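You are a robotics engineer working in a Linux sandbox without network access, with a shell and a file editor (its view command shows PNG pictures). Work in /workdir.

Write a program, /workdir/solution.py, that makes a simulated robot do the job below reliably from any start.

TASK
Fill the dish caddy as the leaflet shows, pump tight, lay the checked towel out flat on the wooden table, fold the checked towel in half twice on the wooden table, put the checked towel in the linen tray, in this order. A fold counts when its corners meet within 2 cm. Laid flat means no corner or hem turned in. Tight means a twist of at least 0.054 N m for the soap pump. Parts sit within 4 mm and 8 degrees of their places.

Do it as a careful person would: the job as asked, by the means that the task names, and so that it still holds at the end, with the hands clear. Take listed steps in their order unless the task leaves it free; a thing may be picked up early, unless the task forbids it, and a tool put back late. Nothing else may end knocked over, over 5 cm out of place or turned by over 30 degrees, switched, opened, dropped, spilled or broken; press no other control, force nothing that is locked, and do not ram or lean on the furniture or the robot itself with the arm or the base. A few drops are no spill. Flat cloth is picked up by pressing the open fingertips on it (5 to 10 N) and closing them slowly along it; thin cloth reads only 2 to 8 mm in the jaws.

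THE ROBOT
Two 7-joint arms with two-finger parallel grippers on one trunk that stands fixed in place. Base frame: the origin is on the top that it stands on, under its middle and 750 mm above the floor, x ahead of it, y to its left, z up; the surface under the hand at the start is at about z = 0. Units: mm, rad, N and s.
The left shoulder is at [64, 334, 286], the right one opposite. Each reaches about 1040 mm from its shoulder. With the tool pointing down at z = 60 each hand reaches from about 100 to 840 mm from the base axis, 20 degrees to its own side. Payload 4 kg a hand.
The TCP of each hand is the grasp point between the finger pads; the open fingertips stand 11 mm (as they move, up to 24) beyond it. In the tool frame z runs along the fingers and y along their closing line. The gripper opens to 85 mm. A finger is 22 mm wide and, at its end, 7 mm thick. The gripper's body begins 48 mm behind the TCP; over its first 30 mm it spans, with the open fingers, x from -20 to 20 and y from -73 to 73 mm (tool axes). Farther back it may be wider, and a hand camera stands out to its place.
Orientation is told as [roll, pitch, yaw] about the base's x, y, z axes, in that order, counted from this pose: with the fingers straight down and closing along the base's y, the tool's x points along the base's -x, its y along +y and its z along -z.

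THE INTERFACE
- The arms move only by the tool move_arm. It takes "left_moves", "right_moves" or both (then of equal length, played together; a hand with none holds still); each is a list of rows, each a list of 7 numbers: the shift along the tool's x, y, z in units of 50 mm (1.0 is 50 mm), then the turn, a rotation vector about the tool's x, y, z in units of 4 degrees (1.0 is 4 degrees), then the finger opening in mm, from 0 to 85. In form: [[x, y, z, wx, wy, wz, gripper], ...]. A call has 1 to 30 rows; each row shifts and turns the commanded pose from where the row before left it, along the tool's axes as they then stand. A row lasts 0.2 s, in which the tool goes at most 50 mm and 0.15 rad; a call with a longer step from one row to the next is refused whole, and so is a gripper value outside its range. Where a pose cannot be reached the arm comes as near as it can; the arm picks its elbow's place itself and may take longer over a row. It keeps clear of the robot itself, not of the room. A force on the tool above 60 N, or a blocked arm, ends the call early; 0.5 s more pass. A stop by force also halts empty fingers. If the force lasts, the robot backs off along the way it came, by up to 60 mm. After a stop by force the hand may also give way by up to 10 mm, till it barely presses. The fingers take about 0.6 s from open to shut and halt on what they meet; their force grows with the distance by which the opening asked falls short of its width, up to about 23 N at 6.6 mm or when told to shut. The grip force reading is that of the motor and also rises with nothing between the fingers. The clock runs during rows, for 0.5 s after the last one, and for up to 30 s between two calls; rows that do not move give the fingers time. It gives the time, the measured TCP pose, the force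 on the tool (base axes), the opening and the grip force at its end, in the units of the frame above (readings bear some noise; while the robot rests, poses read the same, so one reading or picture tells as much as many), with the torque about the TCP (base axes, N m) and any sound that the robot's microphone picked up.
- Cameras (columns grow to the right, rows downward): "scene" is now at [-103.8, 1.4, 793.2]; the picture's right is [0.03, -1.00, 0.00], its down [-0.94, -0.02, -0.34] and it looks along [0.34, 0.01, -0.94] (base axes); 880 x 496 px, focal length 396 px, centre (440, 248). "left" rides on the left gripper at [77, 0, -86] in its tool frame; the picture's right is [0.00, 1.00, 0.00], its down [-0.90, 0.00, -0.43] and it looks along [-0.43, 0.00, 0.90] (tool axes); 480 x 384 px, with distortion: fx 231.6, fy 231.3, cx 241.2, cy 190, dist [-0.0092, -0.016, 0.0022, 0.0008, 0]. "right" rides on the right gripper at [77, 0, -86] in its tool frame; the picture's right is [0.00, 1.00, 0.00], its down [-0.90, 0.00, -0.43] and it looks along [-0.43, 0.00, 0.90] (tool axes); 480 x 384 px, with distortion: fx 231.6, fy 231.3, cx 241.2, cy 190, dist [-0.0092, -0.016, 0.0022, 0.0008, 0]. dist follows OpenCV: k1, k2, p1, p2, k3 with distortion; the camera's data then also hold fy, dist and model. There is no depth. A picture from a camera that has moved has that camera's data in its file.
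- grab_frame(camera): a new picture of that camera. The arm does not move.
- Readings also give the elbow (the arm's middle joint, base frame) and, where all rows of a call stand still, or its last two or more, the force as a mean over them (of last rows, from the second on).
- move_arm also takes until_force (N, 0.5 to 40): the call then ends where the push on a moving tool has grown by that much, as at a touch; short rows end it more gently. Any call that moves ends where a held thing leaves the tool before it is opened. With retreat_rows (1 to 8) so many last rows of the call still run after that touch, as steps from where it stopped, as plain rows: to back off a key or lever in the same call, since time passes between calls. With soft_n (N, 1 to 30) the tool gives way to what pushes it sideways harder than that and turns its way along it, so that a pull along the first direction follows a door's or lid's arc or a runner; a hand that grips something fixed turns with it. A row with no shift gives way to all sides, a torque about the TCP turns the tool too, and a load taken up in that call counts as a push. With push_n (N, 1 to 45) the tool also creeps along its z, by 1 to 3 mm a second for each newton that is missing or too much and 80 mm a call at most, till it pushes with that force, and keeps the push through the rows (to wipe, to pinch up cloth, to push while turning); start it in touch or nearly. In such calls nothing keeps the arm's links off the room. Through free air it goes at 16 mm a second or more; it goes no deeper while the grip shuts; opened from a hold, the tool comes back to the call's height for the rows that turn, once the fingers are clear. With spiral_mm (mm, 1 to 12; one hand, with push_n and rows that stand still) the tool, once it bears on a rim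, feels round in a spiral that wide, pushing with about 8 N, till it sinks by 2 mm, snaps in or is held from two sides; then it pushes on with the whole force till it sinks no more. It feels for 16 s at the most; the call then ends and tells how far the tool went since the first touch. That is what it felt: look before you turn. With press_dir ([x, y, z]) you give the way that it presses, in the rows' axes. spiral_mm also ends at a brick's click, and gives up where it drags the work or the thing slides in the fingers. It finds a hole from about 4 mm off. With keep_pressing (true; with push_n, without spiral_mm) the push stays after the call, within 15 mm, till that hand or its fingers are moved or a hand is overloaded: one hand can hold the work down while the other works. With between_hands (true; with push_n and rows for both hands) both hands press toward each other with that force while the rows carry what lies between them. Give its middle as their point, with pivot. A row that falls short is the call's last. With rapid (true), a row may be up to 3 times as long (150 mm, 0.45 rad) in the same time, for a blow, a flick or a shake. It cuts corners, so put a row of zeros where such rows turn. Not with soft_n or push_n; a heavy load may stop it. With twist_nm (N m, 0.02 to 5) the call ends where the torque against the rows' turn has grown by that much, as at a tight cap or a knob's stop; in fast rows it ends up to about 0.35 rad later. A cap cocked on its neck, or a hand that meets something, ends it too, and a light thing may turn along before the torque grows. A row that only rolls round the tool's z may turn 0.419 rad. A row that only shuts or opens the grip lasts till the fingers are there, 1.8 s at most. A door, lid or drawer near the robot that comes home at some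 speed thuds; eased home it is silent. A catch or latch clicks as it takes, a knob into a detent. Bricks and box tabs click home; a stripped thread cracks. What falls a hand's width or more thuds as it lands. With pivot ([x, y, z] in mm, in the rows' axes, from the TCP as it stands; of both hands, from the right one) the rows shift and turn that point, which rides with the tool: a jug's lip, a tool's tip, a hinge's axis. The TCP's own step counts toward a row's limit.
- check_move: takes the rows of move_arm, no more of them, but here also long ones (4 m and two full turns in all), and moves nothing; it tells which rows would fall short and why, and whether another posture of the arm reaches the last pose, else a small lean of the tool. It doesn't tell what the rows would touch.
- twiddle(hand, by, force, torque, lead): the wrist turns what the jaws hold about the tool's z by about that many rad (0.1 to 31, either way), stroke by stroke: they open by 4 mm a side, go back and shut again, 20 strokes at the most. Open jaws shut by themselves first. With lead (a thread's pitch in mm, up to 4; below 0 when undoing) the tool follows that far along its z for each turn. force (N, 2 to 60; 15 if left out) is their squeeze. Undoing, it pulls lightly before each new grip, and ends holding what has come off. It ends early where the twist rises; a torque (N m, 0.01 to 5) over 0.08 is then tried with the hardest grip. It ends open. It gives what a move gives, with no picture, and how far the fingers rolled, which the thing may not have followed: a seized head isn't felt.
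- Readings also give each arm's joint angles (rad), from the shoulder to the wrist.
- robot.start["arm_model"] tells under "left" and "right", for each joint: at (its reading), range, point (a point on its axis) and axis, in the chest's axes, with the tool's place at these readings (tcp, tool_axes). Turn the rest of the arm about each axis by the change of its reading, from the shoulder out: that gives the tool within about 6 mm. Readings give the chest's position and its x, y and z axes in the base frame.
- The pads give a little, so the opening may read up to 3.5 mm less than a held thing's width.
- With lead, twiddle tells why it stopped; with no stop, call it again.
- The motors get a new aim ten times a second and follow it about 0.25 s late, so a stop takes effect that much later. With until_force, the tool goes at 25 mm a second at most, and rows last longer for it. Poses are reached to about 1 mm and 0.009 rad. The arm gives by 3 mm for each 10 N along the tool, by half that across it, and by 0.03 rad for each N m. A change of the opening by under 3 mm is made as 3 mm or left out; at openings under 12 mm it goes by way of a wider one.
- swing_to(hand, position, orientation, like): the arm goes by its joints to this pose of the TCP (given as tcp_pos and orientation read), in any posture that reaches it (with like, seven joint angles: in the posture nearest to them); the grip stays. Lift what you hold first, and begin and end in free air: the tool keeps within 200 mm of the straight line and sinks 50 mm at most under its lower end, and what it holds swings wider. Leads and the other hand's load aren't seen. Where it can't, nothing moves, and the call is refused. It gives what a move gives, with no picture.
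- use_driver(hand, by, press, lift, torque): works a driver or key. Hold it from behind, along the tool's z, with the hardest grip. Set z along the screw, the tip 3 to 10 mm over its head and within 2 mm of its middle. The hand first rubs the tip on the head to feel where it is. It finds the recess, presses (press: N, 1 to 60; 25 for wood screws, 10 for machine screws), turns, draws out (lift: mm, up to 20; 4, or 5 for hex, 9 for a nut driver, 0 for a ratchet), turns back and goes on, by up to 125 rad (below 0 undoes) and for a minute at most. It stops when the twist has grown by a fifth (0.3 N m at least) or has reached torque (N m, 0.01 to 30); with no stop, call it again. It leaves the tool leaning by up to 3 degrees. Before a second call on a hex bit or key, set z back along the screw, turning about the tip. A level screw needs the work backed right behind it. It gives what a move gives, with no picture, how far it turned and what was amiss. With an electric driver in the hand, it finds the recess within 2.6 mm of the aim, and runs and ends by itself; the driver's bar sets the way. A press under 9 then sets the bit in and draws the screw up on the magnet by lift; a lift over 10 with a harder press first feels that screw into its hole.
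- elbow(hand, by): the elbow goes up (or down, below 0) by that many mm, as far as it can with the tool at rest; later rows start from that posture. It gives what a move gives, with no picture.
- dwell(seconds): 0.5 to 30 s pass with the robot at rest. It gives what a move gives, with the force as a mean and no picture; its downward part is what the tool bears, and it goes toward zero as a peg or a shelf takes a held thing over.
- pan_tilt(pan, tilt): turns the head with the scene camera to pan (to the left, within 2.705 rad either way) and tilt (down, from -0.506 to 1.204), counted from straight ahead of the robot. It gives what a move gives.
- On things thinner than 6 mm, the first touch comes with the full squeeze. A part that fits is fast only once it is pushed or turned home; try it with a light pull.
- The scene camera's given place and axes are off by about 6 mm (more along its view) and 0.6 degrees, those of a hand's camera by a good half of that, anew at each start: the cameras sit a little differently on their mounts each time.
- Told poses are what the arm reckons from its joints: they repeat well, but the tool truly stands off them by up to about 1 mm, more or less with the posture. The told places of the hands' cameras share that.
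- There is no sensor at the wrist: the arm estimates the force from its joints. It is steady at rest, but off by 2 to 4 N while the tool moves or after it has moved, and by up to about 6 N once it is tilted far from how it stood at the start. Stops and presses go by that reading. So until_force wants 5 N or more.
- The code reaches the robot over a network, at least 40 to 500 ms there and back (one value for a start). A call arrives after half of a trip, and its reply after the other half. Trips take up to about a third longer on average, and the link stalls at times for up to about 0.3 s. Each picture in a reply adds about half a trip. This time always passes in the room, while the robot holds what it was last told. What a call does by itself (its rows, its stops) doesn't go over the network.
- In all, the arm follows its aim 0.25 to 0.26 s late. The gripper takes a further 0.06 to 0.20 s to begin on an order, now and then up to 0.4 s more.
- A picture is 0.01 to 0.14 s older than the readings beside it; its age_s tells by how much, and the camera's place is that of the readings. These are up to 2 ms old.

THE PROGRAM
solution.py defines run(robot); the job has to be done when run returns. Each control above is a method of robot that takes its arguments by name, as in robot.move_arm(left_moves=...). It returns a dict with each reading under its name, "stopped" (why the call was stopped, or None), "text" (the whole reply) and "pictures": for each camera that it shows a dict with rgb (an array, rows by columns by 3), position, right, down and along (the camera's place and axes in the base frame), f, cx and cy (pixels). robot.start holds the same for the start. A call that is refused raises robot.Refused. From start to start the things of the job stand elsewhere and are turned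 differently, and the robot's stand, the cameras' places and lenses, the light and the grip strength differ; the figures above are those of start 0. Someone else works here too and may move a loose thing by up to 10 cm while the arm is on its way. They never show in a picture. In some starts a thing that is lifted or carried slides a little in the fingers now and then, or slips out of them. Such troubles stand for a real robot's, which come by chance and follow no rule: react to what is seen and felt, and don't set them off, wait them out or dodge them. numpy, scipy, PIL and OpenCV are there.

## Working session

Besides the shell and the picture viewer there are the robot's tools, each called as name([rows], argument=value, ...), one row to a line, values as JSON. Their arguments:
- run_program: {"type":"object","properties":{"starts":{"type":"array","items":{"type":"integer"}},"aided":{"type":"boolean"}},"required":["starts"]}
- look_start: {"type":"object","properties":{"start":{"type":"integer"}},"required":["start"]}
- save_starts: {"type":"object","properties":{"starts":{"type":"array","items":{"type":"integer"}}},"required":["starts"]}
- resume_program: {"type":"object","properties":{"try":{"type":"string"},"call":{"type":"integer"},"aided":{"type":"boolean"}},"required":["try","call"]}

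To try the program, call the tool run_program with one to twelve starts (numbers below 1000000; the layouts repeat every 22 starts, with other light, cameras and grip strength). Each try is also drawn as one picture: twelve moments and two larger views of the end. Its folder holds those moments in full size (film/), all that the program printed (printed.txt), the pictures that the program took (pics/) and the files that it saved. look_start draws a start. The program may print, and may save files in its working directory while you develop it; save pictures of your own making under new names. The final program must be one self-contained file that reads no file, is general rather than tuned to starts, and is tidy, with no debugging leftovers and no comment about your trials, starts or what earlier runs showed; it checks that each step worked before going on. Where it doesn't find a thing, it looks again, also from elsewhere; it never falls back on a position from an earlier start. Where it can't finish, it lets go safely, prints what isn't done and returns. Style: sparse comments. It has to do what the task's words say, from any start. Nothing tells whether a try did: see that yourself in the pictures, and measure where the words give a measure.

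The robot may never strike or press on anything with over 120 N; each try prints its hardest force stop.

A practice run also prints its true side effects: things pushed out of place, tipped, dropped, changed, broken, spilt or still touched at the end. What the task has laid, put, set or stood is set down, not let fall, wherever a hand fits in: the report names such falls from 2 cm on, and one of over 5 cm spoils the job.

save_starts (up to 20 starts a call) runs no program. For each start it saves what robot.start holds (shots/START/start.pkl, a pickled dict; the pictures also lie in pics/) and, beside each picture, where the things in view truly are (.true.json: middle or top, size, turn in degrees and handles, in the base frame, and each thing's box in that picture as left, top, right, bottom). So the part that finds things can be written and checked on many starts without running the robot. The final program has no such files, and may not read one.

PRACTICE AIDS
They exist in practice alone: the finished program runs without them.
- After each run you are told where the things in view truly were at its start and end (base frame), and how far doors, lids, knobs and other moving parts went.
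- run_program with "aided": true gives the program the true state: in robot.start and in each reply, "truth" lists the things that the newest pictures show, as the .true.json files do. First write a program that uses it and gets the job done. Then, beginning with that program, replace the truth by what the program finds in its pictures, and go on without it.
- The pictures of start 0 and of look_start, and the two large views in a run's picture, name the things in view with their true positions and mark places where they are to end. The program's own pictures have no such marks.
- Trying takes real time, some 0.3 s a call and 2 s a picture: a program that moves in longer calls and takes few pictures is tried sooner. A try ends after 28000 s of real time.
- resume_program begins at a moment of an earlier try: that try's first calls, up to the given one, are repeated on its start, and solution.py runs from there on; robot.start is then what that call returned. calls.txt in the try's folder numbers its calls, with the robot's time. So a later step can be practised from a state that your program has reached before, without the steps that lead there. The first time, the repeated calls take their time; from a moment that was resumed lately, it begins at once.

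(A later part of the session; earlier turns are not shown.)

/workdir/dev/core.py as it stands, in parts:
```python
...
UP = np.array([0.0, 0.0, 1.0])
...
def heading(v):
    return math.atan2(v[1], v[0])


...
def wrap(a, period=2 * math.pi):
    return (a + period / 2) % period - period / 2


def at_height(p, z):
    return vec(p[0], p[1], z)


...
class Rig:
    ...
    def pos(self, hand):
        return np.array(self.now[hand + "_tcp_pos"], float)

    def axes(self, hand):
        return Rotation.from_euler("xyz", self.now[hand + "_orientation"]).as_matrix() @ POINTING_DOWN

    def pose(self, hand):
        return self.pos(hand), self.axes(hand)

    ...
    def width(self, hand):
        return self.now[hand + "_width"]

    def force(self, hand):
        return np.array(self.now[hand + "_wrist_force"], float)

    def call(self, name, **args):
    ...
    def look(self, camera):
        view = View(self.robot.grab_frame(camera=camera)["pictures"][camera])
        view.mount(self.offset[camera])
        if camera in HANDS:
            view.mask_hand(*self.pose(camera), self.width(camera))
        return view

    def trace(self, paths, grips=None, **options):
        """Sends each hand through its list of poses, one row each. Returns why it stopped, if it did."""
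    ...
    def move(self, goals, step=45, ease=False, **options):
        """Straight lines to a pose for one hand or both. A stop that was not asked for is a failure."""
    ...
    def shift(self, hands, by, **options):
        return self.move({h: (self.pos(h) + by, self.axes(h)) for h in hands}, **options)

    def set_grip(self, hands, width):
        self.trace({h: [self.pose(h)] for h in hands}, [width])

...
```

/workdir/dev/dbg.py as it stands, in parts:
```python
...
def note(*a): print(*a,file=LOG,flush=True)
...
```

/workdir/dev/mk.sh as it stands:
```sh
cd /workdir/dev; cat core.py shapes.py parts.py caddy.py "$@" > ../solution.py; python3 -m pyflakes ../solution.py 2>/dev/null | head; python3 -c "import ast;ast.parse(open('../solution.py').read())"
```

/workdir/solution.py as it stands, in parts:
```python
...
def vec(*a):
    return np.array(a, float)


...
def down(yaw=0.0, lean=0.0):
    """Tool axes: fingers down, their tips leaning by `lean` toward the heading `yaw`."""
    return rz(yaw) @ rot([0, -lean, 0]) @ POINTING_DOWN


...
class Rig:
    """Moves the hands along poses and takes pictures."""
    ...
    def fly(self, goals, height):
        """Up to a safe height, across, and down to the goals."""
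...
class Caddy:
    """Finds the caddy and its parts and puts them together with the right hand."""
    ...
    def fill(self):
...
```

```bash
cd /workdir; cat dev/caddy.py; cat dev/dbg.py; cat dev/run_caddy.py
```

```text
# ---------------------------------------------------------------- filling the caddy

SURE = 0.36
TRIES = 8
OVERVIEW = [((170, 30, 30), 1.57, 330, -0.2), ((160, 0, 30), 2.3, 330, 0.1), ((180, 0, 30), 3.14, 300, 0.2),
            ((160, 0, 30), 4.71, 330, 0.3)]
CLOSE_UP = [((0, 0, 30), 3.14, 210, 0.1), ((0, 0, 30), 1.9, 230, 0.1)]


class Caddy:
    """Finds the caddy and its parts and puts them together with the right hand."""

    def __init__(self, rig):
        self.rig, self.hand, self.arm = rig, "right", rig.arm["right"]
        self.station, self.caddy, self.things, self.done = None, None, {}, []

    def others(self, part):
        return [*(Thing(shape, self.station.p, self.station.R) for shape in (SURROUNDINGS, BOARD)), self.caddy,
                *(thing for name, thing in self.things.items() if name != part.name)]

    def screens(self, part):
        return self.others(part)[1:]

    def track_caddy(self, views, spread, extra=()):
        screens = [self.things[name] for name in self.things if name in self.done] + list(extra)
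        caddy = refine(self.caddy, views, screens, (spread, spread, 0.01, 0.01, 0.01, 10 * spread))
        if caddy.score > SURE * 0.8:
            self.caddy = caddy

    def views(self, looks, shift=(0, 0, 0)):
        views = []
        for target, yaw, distance, slant in looks:
            for lean in (0, -0.25, 0.25):
                p, R = eye(self.station.world(vec(*target) + shift), yaw, distance, slant + lean)
                if self.arm.solve(p, R)[1] > 0.07 and hand_room(p, R, [OPEN], self.others(CUP)) > 12:
                    self.rig.fly({self.hand: (p, R)}, 160)
                    views.append(self.rig.look(self.hand))
                    break
        return views

    def find_station(self):
        """Finds the board, then fits it and the hand camera's true mount to a round of pictures."""
        rig = self.rig
        for y, yaw in ((-520, 1.57), (-560, 2.8), (-350, 2.4), (-680, 1.3)):
            rig.fly({self.hand: eye(vec(390, y, 0), yaw, 420, -0.1)}, 300)
            view = rig.look(self.hand)
            guesses = Evidence([view], (120, y - 220), (560, y + 220), STATION.tones, 4, 76).guesses(
                STATION, [(np.eye(3), turns(360, 5), [0])], 3)
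            self.station = max((refine(g, [view], spread=(15, 15, 0.01, 0.01, 0.01, 80)) for g in guesses),
                               key=lambda t: t.score)
            if self.station.score < 0.25:
                continue
            self.caddy = Thing(CADDY, self.station.p, self.station.R)
            guess, views = self.station, self.views(OVERVIEW + CLOSE_UP)

            def place(x):
                rig.offset[self.hand] = x[6:]
                for v in views:
                    v.mount(x[6:])
                return guess.nudged(x)

            self.station = settle(place, (15, 15, 0.01, 0.01, 0.01, 40, 3, 3, 4, 6, 6, 6), views,
                                  reaches=(16, 12, 8, 6, 4, 3, 2, 1.5))
            if self.station.score > SURE:
                self.caddy = Thing(CADDY, self.station.p, self.station.R)
                self.track_caddy(views, 3)
                return views[:len(OVERVIEW)]
        raise Failed("the caddy was not found")

    def search(self, part, evidence, views):
        screens = self.screens(part)
        found = [refine(guess, views, screens) for guess in evidence.guesses(part.shape, part.rests, 8)]
        if part is PUMP:
            best = max(found, key=lambda t: t.score)
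            found += [refine(Thing(part.shape, best.p, best.R @ rz(a)), views, screens) for a in turns(360, 45)]
        if part.name in self.things:
            found.append(refine(self.things[part.name], views, screens))
        free = [t for t in found if room(t.world(np.vstack(part.shape.cores)), screens) > -2 or self.seated(part, t)]
        return max(free, key=lambda t: t.score, default=None)

    def survey(self, views=None):
        """Finds every part that is not yet in the caddy, looking farther afield for those that are missing."""
        wanted = [part for part in (FLASK, SPONGE, PUMP, CUP, BRUSH) if part.name not in self.done]
        if views is None:
            views = self.views(OVERVIEW[:1])
            if all(p.name in self.things and refine(self.things[p.name], views, self.screens(p),
                                                    (1, 1, 1, 20, 20, 20)).score > SURE for p in wanted):
                return
            views += self.views(OVERVIEW[1:])
        for shift in ((0, 0, 0), (-110, 0, 0), (30, 190, 0), (0, -150, 0), (60, 0, 0), (-60, 330, 0)):
            if any(shift):
                views = self.views(OVERVIEW, shift)
            middle = self.station.world(vec(165, 10, 0) + shift)
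            evidence = Evidence(views, middle - (190, 240, 0), middle + (190, 240, 0),
                                {tone for part in wanted for tone in part.shape.tones}, top=150)
            for part in list(wanted):
                thing = self.search(part, evidence, views)
                self.things.pop(part.name, None)
                if thing and thing.score > SURE:
                    self.things[part.name] = thing
                    wanted.remove(part)
            if not wanted:
                return
        if any(part is self.next_part() for part in wanted):
            raise Failed(f"the {self.next_part().name} was not found")

    def next_part(self):
        return next(part for part in PARTS if part.name not in self.done)

    def seat(self, part):
        p = self.caddy.world(part.seat)
        if part is PUMP and FLASK.name in self.things:
            p = at_height(self.things[FLASK.name].world(48 * UP), p[2])
        return Thing(part.shape, p, self.caddy.R)

    def seated(self, part, thing):
        seat = self.seat(part)
        off = thing.p - seat.p
        tilt = min(thing.tilt(), math.pi - thing.tilt()) if part is SPONGE else thing.tilt()
        if part is PUMP:
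            return norm(off[:2]) < 5 and -18 < off[2] < 8 and tilt < 0.2
        return norm(off[:2]) < 3.2 and abs(off[2]) < 4.5 and tilt < 0.1

    def align(self, part, held):
        """One picture shows both the held part and its seat. Returns the part's pose in the tool's frame."""
        rig = self.rig
        if rig.width(self.hand) < rig.grip[self.hand] + 1:
            raise Slipped(f"the {part.name} has left the fingers")
        tool, view = Thing(None, *rig.pose(self.hand)), rig.look(self.hand)
        fits = [settle(lambda x: guess.nudged(x).on(tool), (3, 0.7, 3, 25, 100, 25), [view], self.screens(part),
                       (8, 6, 4, 3, 2, 1.5))
                for guess in (held.nudged(np.r_[-sag * UP @ tool.R, 0, turn, 0])
                              for sag, turn in ((0, 0), (6, 0), (12, 0), (0, 200), (0, -200), (0, 450), (0, -450)))]
        best = max(fits, key=lambda t: t.score + 0.03 * (t is fits[0]))
        if best.score < 0.15:
            return held
        if part is PUMP:
            self.things[FLASK.name] = refine(self.things[FLASK.name], [view], [self.caddy, best], (1, 1, 0.3, 3, 3, 10))
        else:
            self.track_caddy([view], 0.8, [best])
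        return best.within(tool)

    def take(self, part, start, grasp, opening):
        """Looks once more from close by, and grips. Returns the part's pose in the tool's frame."""
        rig, hand = self.rig, self.hand
        R = start.R @ grasp.R
        rig.fly({hand: (start.world(grasp.p) - 70 * R[:, 2], R)}, 160)
        start = refine(start, [rig.look(hand)], self.screens(part), (6, 6, 1.2, 25, 25, 100))
        if start.score < SURE * 0.85:
            raise Failed(f"the {part.name} is not where it was")
        p, R = start.world(grasp.p), start.R @ grasp.R
        rig.set_grip([hand], min(opening, OPEN))
        rig.move({hand: (p - 38 * R[:, 2], R)})
        if rig.move({hand: (p, R)}, step=10, until_force=11) and norm(rig.pos(hand) - p) > 3.5:
            raise Failed(f"the fingers met something on the way to the {part.name}")
        widths = [*np.arange(min(opening, OPEN) - 4, max(grasp.width - 8, 0), -4), max(grasp.width - 12, 0)]
        rig.trace({hand: [rig.pose(hand)] * (len(widths) + 2)}, widths + widths[-1:] * 2)
        if not widths[-1] + 1.5 < rig.width(hand) < grasp.width + 4:
            raise Failed(f"the {part.name} is not between the fingers")
        held = start.within(Thing(None, *rig.pose(hand)))
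        return held.nudged(vec(0, -held.world(grasp.p @ UP * UP)[1], 0, 0, 0, 0))

    def tool_for(self, held, end, above=0.0):
        R = end.R @ held.R.T
        return end.p + above * UP - R @ held.p, R

    def carry(self, part, held, goal):
        """To the goal, no higher than the things on the way ask for."""
        rig, start = self.rig, self.rig.pose(self.hand)
        cloud = np.vstack([hand_cloud(round(rig.width(self.hand)))[::3], held.world(held.shape.point[::3])])
        laps = rig.route(self.hand, goal)[1]
        for height in range(int(start[0][2]) + 20, 260, 15):
            ends = [(at_height(p, max(p[2], height)), R) for p, R in (start, goal)]
            if all(room(p + cloud @ R.T, self.others(part)) > 11 for p, R in blend(*ends, np.linspace(0, 1, 30), laps)[0]):
                break
        rig.fly({self.hand: goal}, height)

    def lower(self, held, end, to=-3, rims=()):
        """Straight down, gently where it may touch. Returns how far above the end the held thing stopped."""
        p, R = self.tool_for(held, end)
        heights = [self.rig.pos(self.hand)[2] - p[2]]
        while heights[-1] > to:
            slow = any(-3 < heights[-1] - rim < 8 for rim in (0, *rims))
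            heights.append(max(heights[-1] - (2 if slow else 5), to))
        self.rig.trace({self.hand: [(p + h * UP, R) for h in heights]}, until_force=6)
        return self.rig.pos(self.hand)[2] - p[2]

    def insert(self, part, held, turn):
        """Past each rim in turn: by eye at first, then by small steps to all sides."""
        def end(aside=(0, 0, 0)):
            seat = self.seat(part)
            return Thing(part.shape, seat.p + aside, seat.R @ turn)

        rig, hand = self.rig, self.hand
        self.carry(part, held, self.tool_for(held, end(), part.rims[0] + 16))
        held = self.align(part, held)
        for rim, to in zip(part.rims, [r + 6 for r in part.rims[1:]] + [-3]):
            steps = [0 * UP] * 2 + [r * flat(a) for r, n in ((1.3, 6), (2.5, 10)) for a in np.arange(n) * 2 * math.pi / n]
            for attempt, aside in enumerate(steps):
                if attempt < 2 or attempt % 4 == 0:
                    rig.move({hand: self.tool_for(held, end(), rim + 4)}, step=12)
                    held = self.align(part, held)
                rig.move({hand: self.tool_for(held, end(aside), rim + 3)}, step=12)
                if self.lower(held, end(aside), to, [rim]) < max(to, 0) + 3.5:
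                    break
            else:
                return held, False
        return held, True

    def let_go(self, width):
        rig, hand = self.rig, self.hand
        rig.trace({hand: [rig.pose(hand)] * 4}, [min(width + more, OPEN) for more in (0, 5, 10, 10)])
        rig.shift([hand], -55 * rig.axes(hand)[:, 2], step=20)
        rig.set_grip([hand], OPEN)

    def move_part(self, part):
        """One pick and place: into the seat, or to a spot with more room. Returns which it was."""
        (start, grasp, opening, end), direct = plan_part(
            self.arm, part, self.things[part.name], self.seat(part), self.station, self.others(part))
        held, placed = self.take(part, start, grasp, opening), False
        try:
            if direct:
                held, placed = self.insert(part, held, self.seat(part).R.T @ end.R)
        except Slipped:
            raise
        except Failed as why:
            print(f"{part.name}: {why}")
        if not placed:
            end = start if direct else end
            self.carry(part, held, self.tool_for(held, end, 18))
            self.lower(held, end, -8)
        self.things[part.name] = held.on(Thing(None, *self.rig.pose(self.hand)))
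        self.let_go(grasp.width)
        return placed

    def inspect(self, part):
        """Whether the part sits in its place, by two close looks."""
        target = self.station.own(self.seat(part).p)
        views = self.views([(target, yaw, 215, slant) for yaw, slant in ((3.14, 0.25), (1.7, 0.1))])
        self.track_caddy(views, 5, [self.things[part.name]])
        turns_ = part.alike[::3] if part is PUMP else [np.eye(3)]
        last = self.things[part.name]
        thing = max((refine(Thing(last.shape, last.p, last.R @ turn), views, self.screens(part), (4, 4, 4, 60, 60, 100))
                     for turn in turns_), key=lambda t: t.score)
        self.things[part.name] = thing
        return thing.score > SURE * 0.8 and self.seated(part, thing)

    def back_off(self):
        rig, hand = self.rig, self.hand
        rig.set_grip([hand], min(max(rig.width(hand), rig.grip[hand]) + 10, OPEN))
        if rig.pos(hand)[2] < 150:
            rig.shift([hand], -50 * rig.axes(hand)[:, 2], step=20, until_force=30)
        rig.set_grip([hand], OPEN)

    def fill(self):
        self.survey(self.find_station())
        for part in PARTS:
            for attempt in range(TRIES):
                try:
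                    if attempt or self.done:
                        self.survey()
                    if (self.seated(part, self.things[part.name]) or self.move_part(part)) and self.inspect(part):
                        self.done.append(part.name)
                        break
                except Failed as why:
                    print(f"{part.name}: {why}")
                    self.back_off()
            else:
                raise Failed(f"the {part.name} could not be put in its place")


def spy(cls,name,show):
    f=getattr(cls,name)
    def g(self,*a,**k):
        r=f(self,*a,**k); show(self,a,k,r); return r
    setattr(cls,name,g)
np.set_printoptions(precision=1,suppress=True,linewidth=200)
def T(t): return 'None' if t is None else f'{t.p} t{math.degrees(t.tilt()):.0f} s{t.score:.2f}'
LOG=open('log.txt','w')
def note(*a): print(*a,file=LOG,flush=True)
N=[0]
def _call(s,a,k,r):
    N[0]+=1
    opts={x:(round(v,2) if isinstance(v,float) else v) for x,v in k.items() if 'moves' not in x and x not in ('press_dir','like','position','orientation')}
    if (r or opts) and not ('until_force' in k and (not r or 'as was asked' in r)) and not (a[0]=='elbow' and k['by']<80):
        hs=[h for h in HANDS if h+'_moves' in k or k.get('hand')==h]
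        extra=[l[:160] for l in s.now['text'].split('\n') if (':' not in l[:32] or 'sound' in l) and 'joints allow' not in l]
        note('  #%d t%.0f'%(N[0],s.now['t']),a[0],opts,*[f"{h[0]}{s.pos(h)} F{s.force(h)} w{s.width(h)}/{s.now[h+'_grip_force']}" for h in hs],(r or '').replace('the force on the tool changed by as much as was asked; the commanded pose now lies on the','TOUCH')[:110],*extra)
spy(Rig,'call',_call)
spy(Rig,'look',lambda s,a,k,r:N.__setitem__(0,N[0]+1))
if 'Caddy' in globals():
    spy(Caddy,'find_station',lambda s,a,k,r:note('station',T(s.station),s.rig.offset['right']))
    spy(Caddy,'search',lambda s,a,k,r:note('found',a[0].name,T(r)))
    spy(Caddy,'take',lambda s,a,k,r:note('took #%d'%N[0],a[0].name,'w',s.rig.width('right'),s.rig.now['right_grip_force'],'held',r.p,rotvec(r.R)*57.3))
    spy(Caddy,'align',lambda s,a,k,r:note('align #%d'%N[0],r.p-a[1].p,rotvec(r.R@a[1].R.T)*57.3,'seat',s.seat(a[0]).p,'el',s.rig.now['right_elbow'][2],'UNSEEN'*(r is a[1])))
    spy(Caddy,'lower',lambda s,a,k,r:note('lower %.1f'%r,s.rig.pos('right')))
    spy(Caddy,'inspect',lambda s,a,k,r:note('inspect #%d'%N[0],a[0].name,r,T(s.things[a[0].name]),s.things[a[0].name].p-s.seat(a[0]).p))
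def run(robot):
    rig=Rig(robot); rig.fly({'left':(vec(380,300,300),down(-1.57))},300)
    Caddy(rig).fill()
```

```bash
cd /workdir; cat dev/cloth.py; cat dev/exp_move.py; cat dev/util.py dev/mont.py dev/zoom.py; ls runs
```

```text
# ---------------------------------------------------------------- seeing the towel

LENGTH, BREADTH, CHECK = 466.0, 300.0, 33.3
DIAGONAL = math.hypot(LENGTH, BREADTH)


def tints(rgb, blur=0.8):
    """Log ratios that don't depend on brightness: green over red, and red over blue."""
    log = np.log(cv2.GaussianBlur(rgb.astype(np.float32), (0, 0), blur) + 8)
    return log[..., 1] - log[..., 0], log[..., 0] - log[..., 2]


def largest(mask):
    n, labels, stats, _ = cv2.connectedComponentsWithStats(mask.astype(np.uint8))
    return labels == 1 + np.argmax(stats[1:, cv2.CC_STAT_AREA]) if n > 1 else mask.astype(bool)


class Plan:
    """A picture laid onto a level plane: rows run along x, columns along y."""

    def __init__(self, view, low, high, res, z):
        self.low, self.res, self.z = vec(*low[:2]), res, z
        self.points = level_grid(low, high, res, z)
        uv = view.project(self.points).astype(np.float32)
        self.rgb = cv2.remap(view.rgb, uv[..., 0], uv[..., 1], cv2.INTER_LINEAR)
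        self.seen = view.sees(self.points)

    def sample(self, image, P):
        index = (np.asarray(P)[..., :2] - self.low) / self.res
        return ndimage.map_coordinates(image.astype(np.float32), np.moveaxis(index, -1, 0), order=1)

    def outline(self, mask):
        contours = cv2.findContours(mask.astype(np.uint8), cv2.RETR_EXTERNAL, cv2.CHAIN_APPROX_NONE)[0]
        c = max(contours, key=len)[:, 0]
        return self.points[c[:, 1], c[:, 0]]


class Corner:
    """A place to pinch: a tip, the way into the cloth and, at a true corner, its two hems."""

    def __init__(self, point, inward, hems=None, score=0.0):
        self.point, self.inward, self.hems, self.score = point, unit(inward), hems, score


def fit_line(points):
    middle = points.mean(0)
    _, s, vt = np.linalg.svd(points - middle, full_matrices=False)
    return middle, vt[0], s[1] / math.sqrt(len(points))


def crossing(p, d, q, e):
    return p + d * np.linalg.lstsq(np.c_[d, -e], q - p, rcond=None)[0][0]


class Cloth(Plan):
    """The towel as it lies on the table."""

    def __init__(self, view, low, high, res=1.5, z=2.0):
        super().__init__(view, low, high, res, z)
        self.green, warm = tints(self.rgb)
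        green = cv2.morphologyEx(((self.green > 0.3) & self.seen).astype(np.uint8), cv2.MORPH_OPEN, disc(1))
        body = largest(cv2.morphologyEx(green, cv2.MORPH_CLOSE, disc(14 / res)))
        if body.sum() * res ** 2 < 1500:
            raise Failed("the towel is not in sight")
        away = ndimage.distance_transform_edt(~body) * res
        white = np.percentile(warm[body & self.seen], 90)
        wood = warm[(away > 14) & (away < 60) & self.seen & (warm > white + 0.15)]
        limit = white + 0.45 * ((np.median(wood) if wood.size else white + 0.6) - white)
        mask = (((warm < limit) | (green > 0)) & (away < 15) & self.seen).astype(np.uint8)
        mask = cv2.morphologyEx(cv2.morphologyEx(mask, cv2.MORPH_CLOSE, disc(2)), cv2.MORPH_OPEN, disc(2))
        self.mask = ndimage.binary_fill_holes(largest(mask))
        self.area = self.mask.sum() * res ** 2
        self.edge = self.outline(self.mask)
        self.centre = self.points[self.mask].mean(0)
        self.corners = self.find_corners()

    def weave(self, point, a, b, size=62):
        """How well the checks run along a and b, undisturbed, in the square at point (0 to 1)."""
        t = np.arange(4, size, 2.0)
        P = point + t[:, None, None] * a + t[None, :, None] * b
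        if self.sample(self.seen, P).mean() < 0.9:
            return 0.0
        patch = self.sample(self.green, P)
        patch = (patch - patch.mean()) / (np.linalg.norm(patch - patch.mean()) + 1e-6)
        period, phase = (g.reshape(-1, 1) for g in np.meshgrid(CHECK * vec(0.9, 1, 1.1, 1.2), np.arange(0, 1, 0.05)))
        stripes = np.clip((np.abs((t / period - phase) % 1 - 0.5) - 0.15) * 8 + 0.5, 0, 1)
        along_a, along_b = (stripes[np.argmax(stripes @ (m - m.mean()) / stripes.std(1))]
                            for m in (patch.mean(1), patch.mean(0)))
        model = np.outer(along_a, along_b)
        return float(np.sum(patch * model) / (np.linalg.norm(model - model.mean()) + 1e-6))

    def tips(self, span=30):
        """Indices of the outline's sharpest outward points."""
        k = int(span / self.res / 1.15)
        chord = (np.roll(self.edge, k, 0) + np.roll(self.edge, -k, 0)) / 2
        sharp = np.linalg.norm(chord - self.edge, axis=1) * (self.sample(self.mask, chord) > 0.5)
        peaks = (sharp == ndimage.maximum_filter1d(sharp, 2 * k, mode="wrap")) & (sharp > 0.35 * span)
        return np.flatnonzero(peaks)

    def find_corners(self):
        """The towel's own corners that lie flat and free: square, straight and true to the weave."""
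        found, steps = [], np.arange(1, int(70 / self.res))
        clear = cv2.erode(self.seen.astype(np.uint8), disc(3), borderValue=0)
        for i in self.tips():
            tip, lines = self.edge[i], []
            for way in (1, -1):
                side = self.edge[(i + way * steps) % len(self.edge)]
                r = np.linalg.norm(side - tip, axis=1)
                side = side[(r > 7) & (r < 52)]
                if len(side) > 12 and r.max() > 48 and self.sample(clear, side).mean() > 0.9:
                    middle, d, rms = fit_line(side)
                    lines.append((middle, d * np.sign(d @ (middle - tip)), rms))
            if len(lines) < 2:
                continue
            (p, a, rms_a), (q, b, rms_b) = lines
            point = crossing(p, a, q, b)
            if max(rms_a, rms_b) < 2.2 and abs(a @ b) < 0.34 and norm(point - tip) < 9:
                score = self.weave(point, a, b)
                if score > 0.6 and all(norm(point - c.point) > 20 for c in found):
                    found.append(Corner(point, a + b, (a, b), score))
        return found

    def extremity(self, way, near=None):
        """The outline's farthest point along a direction, as a place to pinch."""
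        edge = self.edge if near is None else self.edge[np.linalg.norm(self.edge - near, axis=1) < 90]
        if not len(edge):
            raise Failed("the towel is not where it was")
        point = edge[np.argmax(edge @ way)]
        around = self.points[self.mask & (np.linalg.norm(self.points - point, axis=-1) < 45)]
        return Corner(point, around.mean(0) - point)

    def corner_near(self, point, reach):
        near = [c for c in self.corners if norm(c.point - point) < reach]
        return min(near, key=lambda c: norm(c.point - point), default=None)

    def long_hems(self):
        """Pairs of corners (left one first) with a long hem stretched between them."""
        pairs = []
        for a in self.corners:
            for b in self.corners:
                d = a.point - b.point
                if d[1] > 0 and -70 < norm(d) - LENGTH < 25 and \
                        max(h @ unit(d) for h in b.hems) > 0.9 and max(-h @ unit(d) for h in a.hems) > 0.9:
                    pairs.append((a, b))
        return pairs

    def dent(self, ring):
        """How far the outline strays from the polygon through these points, in mm."""
        polygon = np.array(ring, np.float32)[:, :2].copy()
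        off = [cv2.pointPolygonTest(polygon, (float(p[0]), float(p[1])), True) for p in self.edge[::2]]
        return float(np.percentile(np.abs(off), 98))
def rows_for(p0,R0,poses,grips):
    out=[]
    for (p,R),g in zip(poses,grips):
        out.append([*map(float,R0.T@(p-p0)/50),*map(float,rotvec(R0.T@R)/math.radians(4)),float(g)])
        p0,R0=p,R
    return out
def line(p0,R0,p,R,n,extra=0):
    rel=R@R0.T
    spin=math.atan2(rel[1,0]-rel[0,1],rel[0,0]+rel[1,1])
    rest=rotvec(rz(-spin)@rel)
    spin+=extra*2*math.pi
    return [(p0+(p-p0)*t,rz(spin*t)@rot(rest*t)@R0) for t in np.arange(1,n+1)/n],abs(spin)+norm(rest)
def route(rig,h,p,R):
    best=None
    for extra in (0,1,-1):
        poses,ang=line(rig.pos(h),rig.axes(h),p,R,1,extra)
        if ang>6.6: continue
        n=max(1,math.ceil(max(ang/.4,norm(p-rig.pos(h))/80)))
        q=rig.joints(h); worst=9
        for a,b in line(rig.pos(h),rig.axes(h),p,R,n,extra)[0]:
            q,miss=rig.arm[h].follow(q,a,b); worst=min(worst,rig.arm[h].margin(q))
        sc=min(worst,0.0)-0.001*ang
        if best is None or sc>best[0]: best=(sc,extra,ang)
    return best
def go(rig,goals,step=40,turn=.14,start=None,**kw):
    n=1; ex={}
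    for h,(p,R) in goals.items():
        sc,ex[h],ang=route(rig,h,p,R)
        if sc<-0.02: print('tight',h,p,sc)
        n=max(n,math.ceil(max(norm(p-rig.pos(h))/step,ang/turn)))
    rows={}
    for h,(p,R) in goals.items():
        p0,R0=start or (rig.pos(h),rig.axes(h))
        rows[h]=rows_for(p0,R0,line(p0,R0,p,R,n,ex[h])[0],[rig.grip[h]]*n)
    for i in range(0,n,30):
        s=rig.call('move_arm',**{h+'_moves':r[i:i+30] for h,r in rows.items()},**kw)
        if s: print('stopped',s); return s
def sh(rig,h,tag=''):
    r=rig.now
    print(tag,h[0],r['t'],r[h+'_tcp_pos'],'Fz',r[h+'_wrist_force'][2],'w',r[h+'_width'],r[h+'_grip_force'],(r['stopped'] or '')[:70],*[l for l in r['text'].split('\n') if 'reach' in l or 'sound' in l or 'heard' in l])
def towel(rig,cam='scene'):
    r=rig.robot.grab_frame(camera=cam)
    for t in r.get('truth',[]):
        if t['name']=='checked towel':
            c=np.array(t['own_corners']);print('towel',c.astype(int).tolist(),t['lies_open'],t['top_z'],np.linalg.norm(c-np.roll(c,1,0),axis=1).round()); return t
def pinch(rig,hs,w=50,push=7,rate=5):
    rig.call('move_arm',**{h+'_moves':[[0,0,0,0,0,0,float(g)] for g in [w,w,*np.arange(w-rate,0,-rate),0,0,0]] for h in hs},push_n=push)
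    for h in hs: rig.grip[h]=0; sh(rig,h,'pinch')
def path(rig,paths,grips=None,**kw):
    n=len(next(iter(paths.values())))
    rows={h:rows_for(rig.pos(h),rig.axes(h),ps,grips or [rig.grip[h]]*n) for h,ps in paths.items()}
    for i in range(0,n,30):
        s=rig.call('move_arm',**{h+'_moves':r[i:i+30] for h,r in rows.items()},**kw)
        if s: print('stopped',s); return s
def truth(rig,name,cam='scene'):
    r=rig.robot.grab_frame(camera=cam)
    return [t for t in r['truth'] if t['name']==name][0]
def setgrip(rig,hs,g):
    for h in hs: rig.grip[h]=g
    rig.call('move_arm',**{h+'_moves':[[0,0,0,0,0,0,float(g)]] for h in hs})
def pinch_at(rig,goals,w=50,look=True,push=8,n=10,z=30,lift=True):
    for h in goals: rig.grip[h]=w
    go(rig,{h:(at_height(p,110),R) for h,(p,R) in goals.items()})
    if look:
        for h in goals: towel(rig,h)
    go(rig,{h:(at_height(p,z),R) for h,(p,R) in goals.items()})
    rig.call('move_arm',**{h+'_moves':[[0,0,0,0,0,0,float(w)]]*4 for h in goals},push_n=push)
    for h in goals: sh(rig,h,'press')
    rig.call('move_arm',**{h+'_moves':[[0.001*(-1)**i,0,0,0,0,0,float(g)] for i,g in enumerate([w,*np.linspace(w,0,n+1)[1:],0,0])] for h in goals},push_n=push)
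    for h in goals: rig.grip[h]=0; sh(rig,h,'pinch')
    if lift:
      go(rig,{h:(at_height(p,50),R) for h,(p,R) in goals.items()},step=15)
      for h in goals: sh(rig,h,'up'); rig.look(h)
import sys,pickle,json,glob,os; sys.path.insert(0,'/workdir/dev')
import numpy as np, cv2
def pic(path):
    d=json.load(open(path[:-4]+'.json')); d['rgb']=cv2.imread(path)[:,:,::-1].copy(); return d
def save(name,im): cv2.imwrite('/workdir/out/'+name+'.png',np.ascontiguousarray(im[:,:,::-1]) if im.ndim==3 else im)
def grid(ims,cols):
    H=max(i.shape[0] for i in ims);W=max(i.shape[1] for i in ims)
    ims=[np.pad(i,((0,H-i.shape[0]),(0,W-i.shape[1]),(0,0))) for i in ims]
    while len(ims)%cols: ims.append(ims[0]*0)
    return np.vstack([np.hstack(ims[i:i+cols]) for i in range(0,len(ims),cols)])
import cv2,glob,sys,os,numpy as np
# usage: mont.py run pattern first last [cols] [scale]
d=sorted(glob.glob('runs/*'))[-1] if sys.argv[1]=='last' else glob.glob(f'runs/{sys.argv[1]}*')[0]
f=sorted(glob.glob(d+'/'+sys.argv[2]))
a,b=int(sys.argv[3]),int(sys.argv[4]); f=f[a:b] if b else f[a:]
cols=int(sys.argv[5]) if len(sys.argv)>5 else 3; sc=float(sys.argv[6]) if len(sys.argv)>6 else 1
ims=[]
for x in f:
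    im=cv2.imread(x)
    if im.shape[:2]==(496,880): im=im[20:404,280:760]
    elif im.shape[:2]==(384,480) and ('left' in x or 'right' in x): im=im[::-1,::-1]
    im=cv2.resize(np.ascontiguousarray(im),None,fx=sc,fy=sc,interpolation=cv2.INTER_AREA if sc<1 else cv2.INTER_CUBIC)
    cv2.putText(im,os.path.basename(x)[:-4],(4,14),0,.45,(0,255,255),1); ims.append(im)
H=max(i.shape[0] for i in ims);W=max(i.shape[1] for i in ims)
ims=[np.pad(i,((0,H-i.shape[0]),(0,W-i.shape[1]),(0,0))) for i in ims]
while len(ims)%cols: ims.append(ims[0]*0)
cv2.imwrite('out/a.png',np.vstack([np.hstack(ims[i:i+cols]) for i in range(0,len(ims),cols)]))
print(d,len(f))
from util import *
exec(open('dev/core.py').read())
def load(run):
    d=glob.glob(f'runs/{run}')[0]; log=json.load(open(d+'/log.json')); fs=sorted(glob.glob(d+'/pics/*.png'))[3:]
    out=[]
    for f,l in zip(fs,log):
        v=View(pic(f)); v.name=f
        if l['cam']!='scene': v.mask_hand(np.array(l['pos']),np.array(l['R']),l['w'])
        v.truth={t['name']:t for t in l['truth']}; out.append(v)
    return out
def layout(i): return load(f'01[45]_start{44+i}')
def truth(vs):
    t={}
    for v in vs: t.update(v.truth)
    return t
def crop(v,P,r,size=380):
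    uv=v.project(P); k=v.f[0]*r/((P-v.pos)@v.R[:,2]); s=size/(2*k)
    M=np.array([[-s,0,size/2+s*uv[0]],[0,-s,size/2+s*uv[1]]])
    return cv2.warpAffine(v.rgb,M,(size,size),flags=cv2.INTER_CUBIC),M
if __name__=='__main__':
    name=sys.argv[1]; r=float(sys.argv[2]); ims=[]
    for a in sys.argv[3:]:
        i,ks=a.split(':'); vs=layout(int(i)); t=truth(vs)[name]; print(i,t)
        for k in ks.split(','): ims.append(crop(vs[int(k)],np.array(t['centre']),r)[0])
    save('a',grid(ims,4))
002_start1
004_start0
005_start0
006_start0
007_start0
008_start0
009_start0
010_start0
010_start9
011_start9
012_start9
013_start9
014_start44
014_start45
014_start46
014_start47
014_start48
014_start49
014_start50
014_start51
014_start52
014_start53
014_start54
014_start55
015_start56
015_start57
015_start58
015_start59
015_start60
015_start61
015_start62
015_start63
015_start64
015_start65
016_start1
017_start1
018_start1
018_start19
```

```bash
cd /workdir; cat > dev/run_caddy.py <<'E'
def run(robot):
    global TRIES
    TRIES=3
    rig=Rig(robot); rig.fly({'left':(vec(380,300,300),down(-1.57))},300)
    try: Caddy(rig).fill()
    except Failed as why: print('FAILED',why)
E
sh dev/mk.sh dbg.py run_caddy.py; wc solution.py
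```

```text
 1109  6618 52879 solution.py
```

run_program(starts=[1,19], aided=true)

```text
start 1: the program ran to its end; ended at 277 s after 166 calls; force stops 0; side effects: none; picture: runs/019_start1/film.png
truly, at the start (base frame, mm): drip cup middle [511.0, -626.0, 23.0], turned 0.0 degrees; palm brush middle [338.0, -488.0, 41.0], turned -78.0 degrees; dish sponge middle [444.0, -470.0, 34.0], turned -78.0 degrees; soap flask middle [536.0, -430.0, 53.0], turned 66.0 degrees; soap pump middle [405.0, -580.0, 20.0], turned 25.0 degrees; checked towel middle [367.0, -182.0, 20.0], its own corners [[379.0, -284.0, 1.0], [458.0, -228.0, 6.0], [250.0, -95.0, 1.0], [249.0, -77.0, 16.0]], 22% lying open; wooden table top [165.0, -230.0, 0.0], turned -90.0 degrees; towel tray top [357.0, 117.0, 4.0], turned 93.0 degrees; caddy leaflet middle [-2.0, -645.0, 133.0], turned 97.0 degrees; dish caddy middle [260.0, -560.0, 22.0], turned 90.0 degrees; linen tray middle [357.0, 117.0, 14.0], turned 93.0 degrees; caddy board middle [365.0, -560.0, 35.0], turned 90.0 degrees
truly, at the end (base frame, mm): drip cup middle [259.0, -625.0, 29.0], turned 0.0 degrees; palm brush middle [261.0, -624.0, 51.0], turned -82.0 degrees; dish sponge middle [259.0, -565.0, 40.0], turned -90.0 degrees; soap flask middle [261.0, -491.0, 63.0], turned 90.0 degrees; soap pump middle [266.0, -498.0, 96.0], turned 33.0 degrees; checked towel middle [367.0, -182.0, 20.0], its own corners [[379.0, -284.0, 1.0], [458.0, -228.0, 6.0], [250.0, -95.0, 1.0], [249.0, -77.0, 16.0]], 22% lying open; wooden table top [165.0, -230.0, 0.0], turned -90.0 degrees; towel tray top [357.0, 117.0, 4.0], turned 93.0 degrees; dish caddy middle [260.0, -560.0, 22.0], turned 90.0 degrees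; caddy board middle [365.0, -560.0, 35.0], turned 90.0 degrees; linen tray middle [357.0, 117.0, 14.0], turned 93.0 degrees; caddy leaflet middle [-2.0, -645.0, 133.0], turned 97.0 degrees
palm brush: the fingers met something on the way to the palm brush

start 19: the program ran to its end; ended at 237 s after 159 calls; force stops 0; side effects: none; picture: runs/019_start19/film.png
truly, at the start (base frame, mm): drip cup middle [522.0, -608.0, 23.0], turned -4.0 degrees; palm brush middle [443.0, -554.0, 41.0], turned -73.0 degrees; dish sponge middle [421.0, -676.0, 33.0], turned 145.0 degrees; soap flask middle [435.0, -387.0, 23.0], turned 18.0 degrees; soap pump middle [360.0, -456.0, 12.0], turned 174.0 degrees; checked towel middle [243.0, -218.0, 19.0], its own corners [[282.0, -324.0, 1.0], [339.0, -228.0, 6.0], [109.0, -164.0, 1.0], [119.0, -182.0, 2.0]], 24% lying open; wooden table top [165.0, -230.0, 0.0], turned -90.0 degrees; towel tray top [370.0, 95.0, 4.0], turned 81.0 degrees; caddy board middle [365.0, -560.0, 35.0], turned 90.0 degrees; dish caddy middle [260.0, -560.0, 22.0], turned 90.0 degrees; linen tray middle [370.0, 95.0, 14.0], turned 81.0 degrees; caddy leaflet middle [77.0, -668.0, 133.0], turned 86.0 degrees
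truly, at the end (base frame, mm): drip cup middle [260.0, -622.0, 29.0], turned -3.0 degrees; palm brush middle [260.0, -622.0, 51.0], turned -72.0 degrees; dish sponge middle [258.0, -560.0, 40.0], turned 90.0 degrees; soap flask middle [259.0, -489.0, 63.0], turned 90.0 degrees; soap pump middle [258.0, -497.0, 96.0], turned -11.0 degrees; checked towel middle [243.0, -218.0, 19.0], its own corners [[282.0, -324.0, 1.0], [339.0, -228.0, 6.0], [109.0, -164.0, 1.0], [119.0, -182.0, 2.0]], 24% lying open; wooden table top [165.0, -230.0, 0.0], turned -90.0 degrees; towel tray top [370.0, 95.0, 4.0], turned 81.0 degrees; dish caddy middle [260.0, -558.0, 22.0], turned 90.0 degrees; caddy board middle [365.0, -560.0, 35.0], turned 90.0 degrees; caddy leaflet middle [77.0, -668.0, 133.0], turned 86.0 degrees; linen tray middle [370.0, 95.0, 14.0], turned 81.0 degrees
```

```bash
cd /workdir; cat runs/019_start1/log.txt; echo; cat runs/019_start19/log.txt; ls runs/019_start1 runs/019_start1/pics | head -60
```

```text
station [ 258.1 -559.6   -0. ] t0 s0.59 [ 1.9 -0.3 -8.9  4.8 -5.2 -2.5]
found flask [ 534.5 -431.    53. ] t13 s0.65
found sponge [ 442.7 -470.6   34.8] t1 s0.75
found pump [ 402.4 -598.8   23.6] t89 s0.75
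found drip cup [ 509.  -626.6   24.4] t1 s0.62
found palm brush [ 336.5 -488.2   42. ] t0 s0.63
took #26 drip cup w 54.8 20.7 held [ 0.1  0.  21.5] [-127.1  127.2   -0.4]
align #30 [-0.4  0.1  0.6] [ 0.  -0.5 -0. ] seat [ 257.9 -624.1   29. ] el 659.0 
align #32 [-0.1  0.   0.4] [-0.  -0.1 -0. ] seat [ 257.9 -624.1   29. ] el 654.9 
lower 0.4 [ 258.2 -623.8   51.9]
inspect #44 drip cup True [ 257.8 -624.3   30.3] t0 s0.55 [-0.5 -0.6  1.3]
found flask [ 534.5 -431.1   53.6] t13 s0.63
found sponge [ 442.9 -470.7   35.4] t1 s0.74
found pump [ 402.7 -598.8   23.8] t90 s0.75
found palm brush [ 346.1 -517.2   42.4] t0 s0.64
took #73 palm brush w 32.0 19.8 held [-0.3 -0.  33.3] [  46.9 -173.8   -0. ]
align #76 [-0.1  0.   0.2] [-0.1  0.6  0. ] seat [ 259.5 -623.6   51. ] el 676.9 
align #78 [ 0.1 -0.1  0. ] [-0.1  0.1  0. ] seat [ 259.8 -623.6   51. ] el 674.2 
lower 1.0 [ 259.3 -623.4   85.5]
inspect #88 palm brush True [ 259.6 -623.5   53.2] t0 s0.64 [1.2 0.1 2.2]
took #97 sponge w 18.8 6.9 held [-0.3 -0.2 24.6] [-179.6    0.1    0.1]
align #101 [ 0.5 -0.   0.4] [-0.1 -2.  -0. ] seat [ 257.9 -564.2   40. ] el 678.9 
align #103 [ 0.   0.  -0.2] [-0.  -0.1  0. ] seat [ 257.6 -564.2   40. ] el 676.1 
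lower 2.1 [ 256.5 -564.7   66.8]
inspect #113 sponge True [ 257.9 -564.9   42.7] t0 s0.60 [-0.5 -1.1  2.7]
took #122 flask w 46.0 20.9 held [ 0.2 -0.  19.5] [   0.3 -179.6   -0.1]
align #126 [-0.1  0.4  0.2] [0.3 0.4 0.2] seat [ 258.7 -491.6   62.5] el 696.0 
align #128 [-0.4 -0.2 -0.8] [-0.1  1.1 -0.1] seat [ 258.7 -491.6   62.5] el 691.0 
lower 2.1 [ 259.  -492.6   83.5]
inspect #138 flask True [ 259.3 -491.9   64.5] t0 s0.48 [ 0.6 -0.3  2. ]
  #142 t240 elbow {'hand': 'right', 'by': 88.56} r[ 424.4 -651.8  159.3] F[ 1.2 -2.2  2.7] w85.2/0.0 
took #148 pump w 29.2 21.0 held [ 0.7 -0.  18.7] [  22.6 -128.5  -10.7]
align #151 [-0.2  0.2  0.7] [ 0.1  0.1 -0.1] seat [ 259.3 -492.   114. ] el 665.0 
align #153 [-0.5  0.3  0.3] [-0.   0.1  0. ] seat [ 259.5 -492.2  114. ] el 659.9 
lower 12.3 [ 268.3 -481.1  138.9]
align #157 [0.2 0.  0.4] [ 0.  -0.2 -0. ] seat [ 259.5 -492.3  114. ] el 627.2 
lower 0.7 [ 269.4 -480.   127.7]
inspect #166 pump True [ 259.7 -491.5  113.9] t1 s0.31 [ 0.2  0.8 -0.1]

station [ 259.9 -558.2   -0. ] t0 s0.57 [-0.1 -0.7 -5.2  1.5 -0.9  3.3]
found flask [ 435.5 -384.5   22.8] t88 s0.49
found sponge [ 421.5 -674.3   34.2] t11 s0.65
found pump [ 370.4 -438.4   14.9] t90 s0.60
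found drip cup [ 522.8 -606.7   23.4] t2 s0.56
found palm brush [ 443.2 -552.7   40.5] t1 s0.64
took #26 drip cup w 54.0 21.7 held [-0.2  0.1 22.8] [156.  -89.8   0.4]
align #30 [ 0.4 -0.1 -0.4] [-0.  -1.8  0. ] seat [ 259.9 -622.6   29. ] el 657.9 
align #32 [-0.1 -0.1 -0.2] [-0.   0.1  0. ] seat [ 259.9 -622.6   29. ] el 656.0 
lower 1.5 [ 259.4 -622.    52.7]
inspect #44 drip cup True [ 261.  -622.9   31.2] t0 s0.58 [ 0.9 -0.7  2.2]
took #54 palm brush w 31.7 18.6 held [-0.1 -0.1 33.1] [-142.7  109.4   -0.1]
align #57 [-0.4 -0.1 -0.9] [-0.   0.3 -0. ] seat [ 260.1 -622.2   51. ] el 674.2 
align #59 [ 0.3  0.  -0.5] [-0.  -0.1 -0. ] seat [ 260.1 -622.2   51. ] el 668.8 
lower 0.7 [ 260.1 -622.2   83.4]
inspect #69 palm brush True [ 260.7 -622.4   52. ] t0 s0.59 [ 0.6 -0.2  1. ]
took #79 sponge w 19.3 6.2 held [ 0.8 -0.1 23.4] [-179.9    0.4   -0.2]
align #83 [-0.2 -0.  -0.4] [ 0.  -0.4 -0. ] seat [ 259.6 -562.4   40. ] el 681.0 
align #85 [-0.  -0.  -0.1] [ 0. -0. -0.] seat [ 259.3 -562.3   40. ] el 675.9 
lower 1.3 [ 259.1 -562.1   64.1]
inspect #95 sponge True [ 259.3 -561.    42.5] t0 s0.53 [-0.8  1.2  2.5]
took #104 flask w 46.1 20.9 held [ 9.8 -0.  25.3] [   0.  -140.3   -0. ]
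align #108 [ 2.1 -0.4 -1. ] [ 0.  -1.8 -0.6] seat [ 260.  -490.    62.5] el 616.8 
align #110 [-0.1 -0.2  0. ] [-0.3  0.2  0.2] seat [ 260.  -490.    62.5] el 618.0 
lower 22.9 [ 265.9 -491.   111.8]
align #114 [-0.1  0.1 -0.1] [0.1 0.1 0.1] seat [ 260.  -490.    62.5] el 617.8 
lower 22.9 [ 265.9 -491.1  111.6]
lower 22.8 [ 267.3 -490.6  111.5]
lower 22.9 [ 265.8 -489.6  111.6]
align #122 [ 0.5  0.1 -0.1] [0.  0.2 0.1] seat [ 260.  -490.    62.5] el 617.0 
lower 3.0 [ 264.4 -489.3   92. ]
inspect #132 flask True [ 260.6 -488.6   64.6] t0 s0.46 [0.6 1.4 2.1]
took #141 pump w 29.2 20.7 held [-0.6  0.  19.6] [ -77.4 -110.3   36.2]
align #144 [ 0.7 -0.   0.3] [ 0.  -0.2 -0. ] seat [ 260.4 -488.6  114. ] el 609.9 
align #146 [ 0.2 -0.1 -0.1] [ 0.  -0.2 -0. ] seat [ 260.2 -488.5  114. ] el 607.0 
lower 12.0 [ 274.7 -488.   139. ]
align #150 [-0.3 -0.1 -0.2] [-0.1  0.2  0.2] seat [ 260.3 -488.9  114. ] el 575.0 
lower 0.5 [ 275.5 -488.   127.1]
inspect #159 pump True [ 259.8 -487.8  114.5] t1 s0.36 [-0.5  1.1  0.5]
runs/019_start1:
calls.txt
film
film.png
log.txt
pics
printed.txt
solution.py

runs/019_start1/pics:
000_left.json
000_left.png
000_right.json
000_right.png
000_scene.json
000_scene.png
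006_right.json
006_right.png
008_right.json
008_right.png
010_right.json
010_right.png
013_right.json
013_right.png
017_right.json
017_right.png
021_right.json
021_right.png
024_right.json
024_right.png
028_right.json
028_right.png
038_right.json
038_right.png
040_right.json
040_right.png
051_right.json
051_right.png
055_right.json
055_right.png
058_right.json
058_right.png
062_right.json
062_right.png
073_right.json
073_right.png
076_right.json
076_right.png
078_right.json
078_right.png
081_right.json
081_right.png
086_right.json
086_right.png
094_right.json
094_right.png
096_right.json
096_right.png
106_right.json
106_right.png
```

View /workdir/runs/019_start1/film.png

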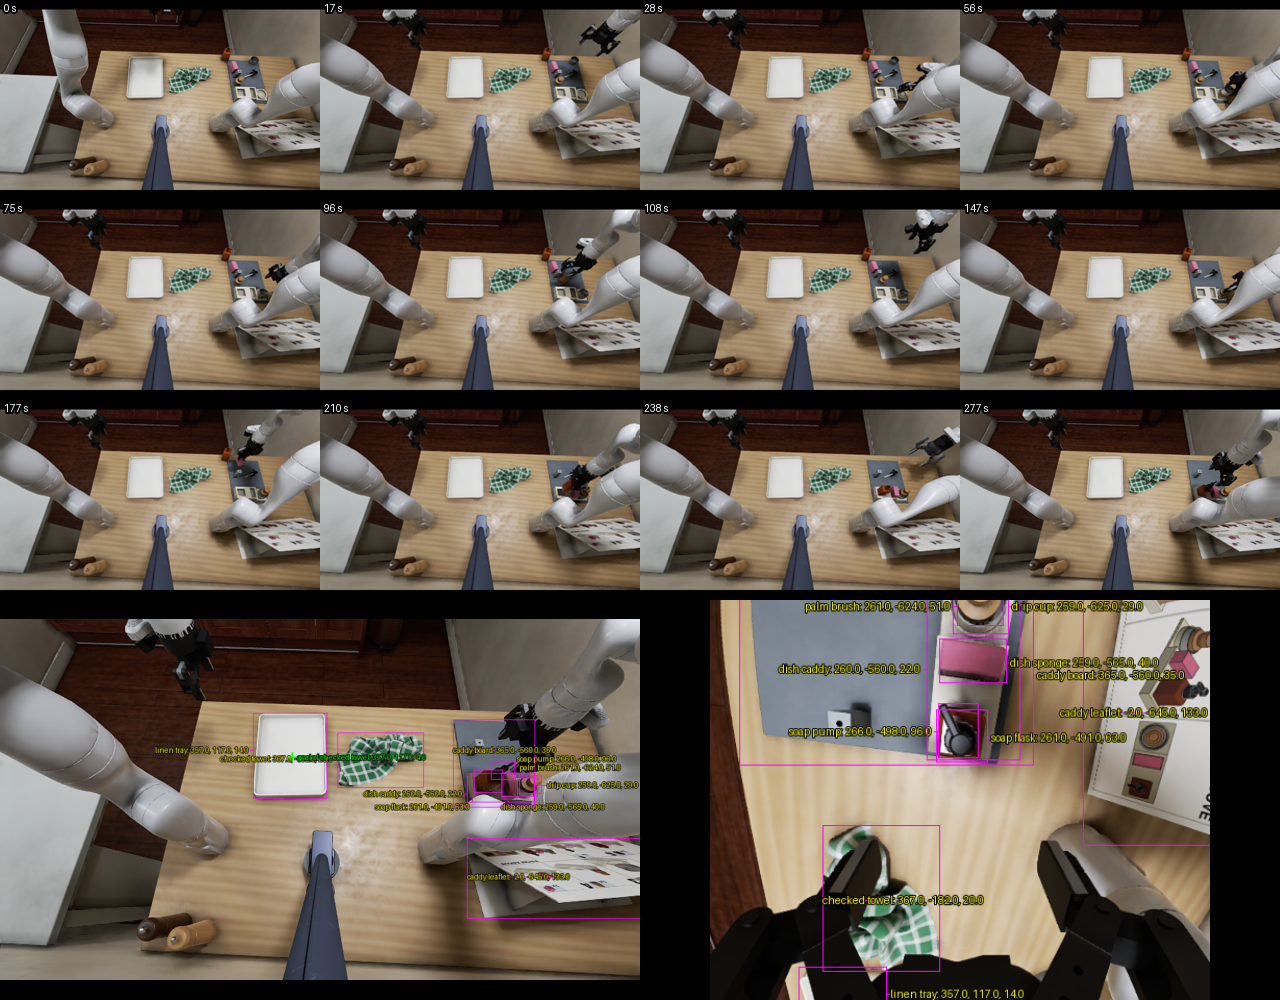

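```bash
cd /workdir; cat > dev/exp_screw.py <<'E'
def run(robot):
    rig=Rig(robot); h='right'
    P=vec(259.7,-491.5,113.9); noz=math.radians(-57)
    out=heading(P-rig.arm[h].point[0])
    def sh(tag): 
        r=rig.now; note(tag,'t%.1f'%r['t'],rig.pos(h),'yaw %.2f'%r[h+'_orientation'][2],'F',rig.force(h),'T',r[h+'_wrist_torque'],'w',rig.width(h),(r['stopped'] or '')[:60],*[l[:160] for l in r['text'].split('\n') if 'sound' in l])
    z=P[2]+17.7; total=0
    for stroke in range(6):
        yaw=out+5.9-(out+5.9-noz)%math.pi
        if stroke==0:
            rig.fly({h:(at_height(P,z+60),down(yaw))},190); rig.look(h)
            rig.move({h:(at_height(P,z),down(yaw))},step=12)
        else:
            rig.move({h:(at_height(P,z),down(yaw))})
        rig.look(h)
        rig.trace({h:[rig.pose(h)]*6},[60,40,32,26,18,18]); sh('grip')
        while yaw-0.6>out+0.3:
            p=at_height(P,rig.pos(h)[2])
            s=rig.trace({h:[(p,down(yaw-0.12*k)) for k in range(1,6)]},push_n=6,twist_nm=0.07)
            d=wrap(yaw-heading(-rig.axes(h)[:,0])); yaw-=d; noz-=d; total+=d
            sh('turn %.2f'%total)
            if s: break
        z=rig.pos(h)[2]
        if s:
            rig.call('dwell',seconds=1); sh('dwell'); rig.look(h)
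            rig.set_grip([h],85); sh('open'); rig.look(h)
            rig.shift([h],70*UP); rig.look(h)
            return
        rig.set_grip([h],85); sh('open')
E
sh dev/mk.sh dbg.py exp_screw.py
```

```text
(no output)
```

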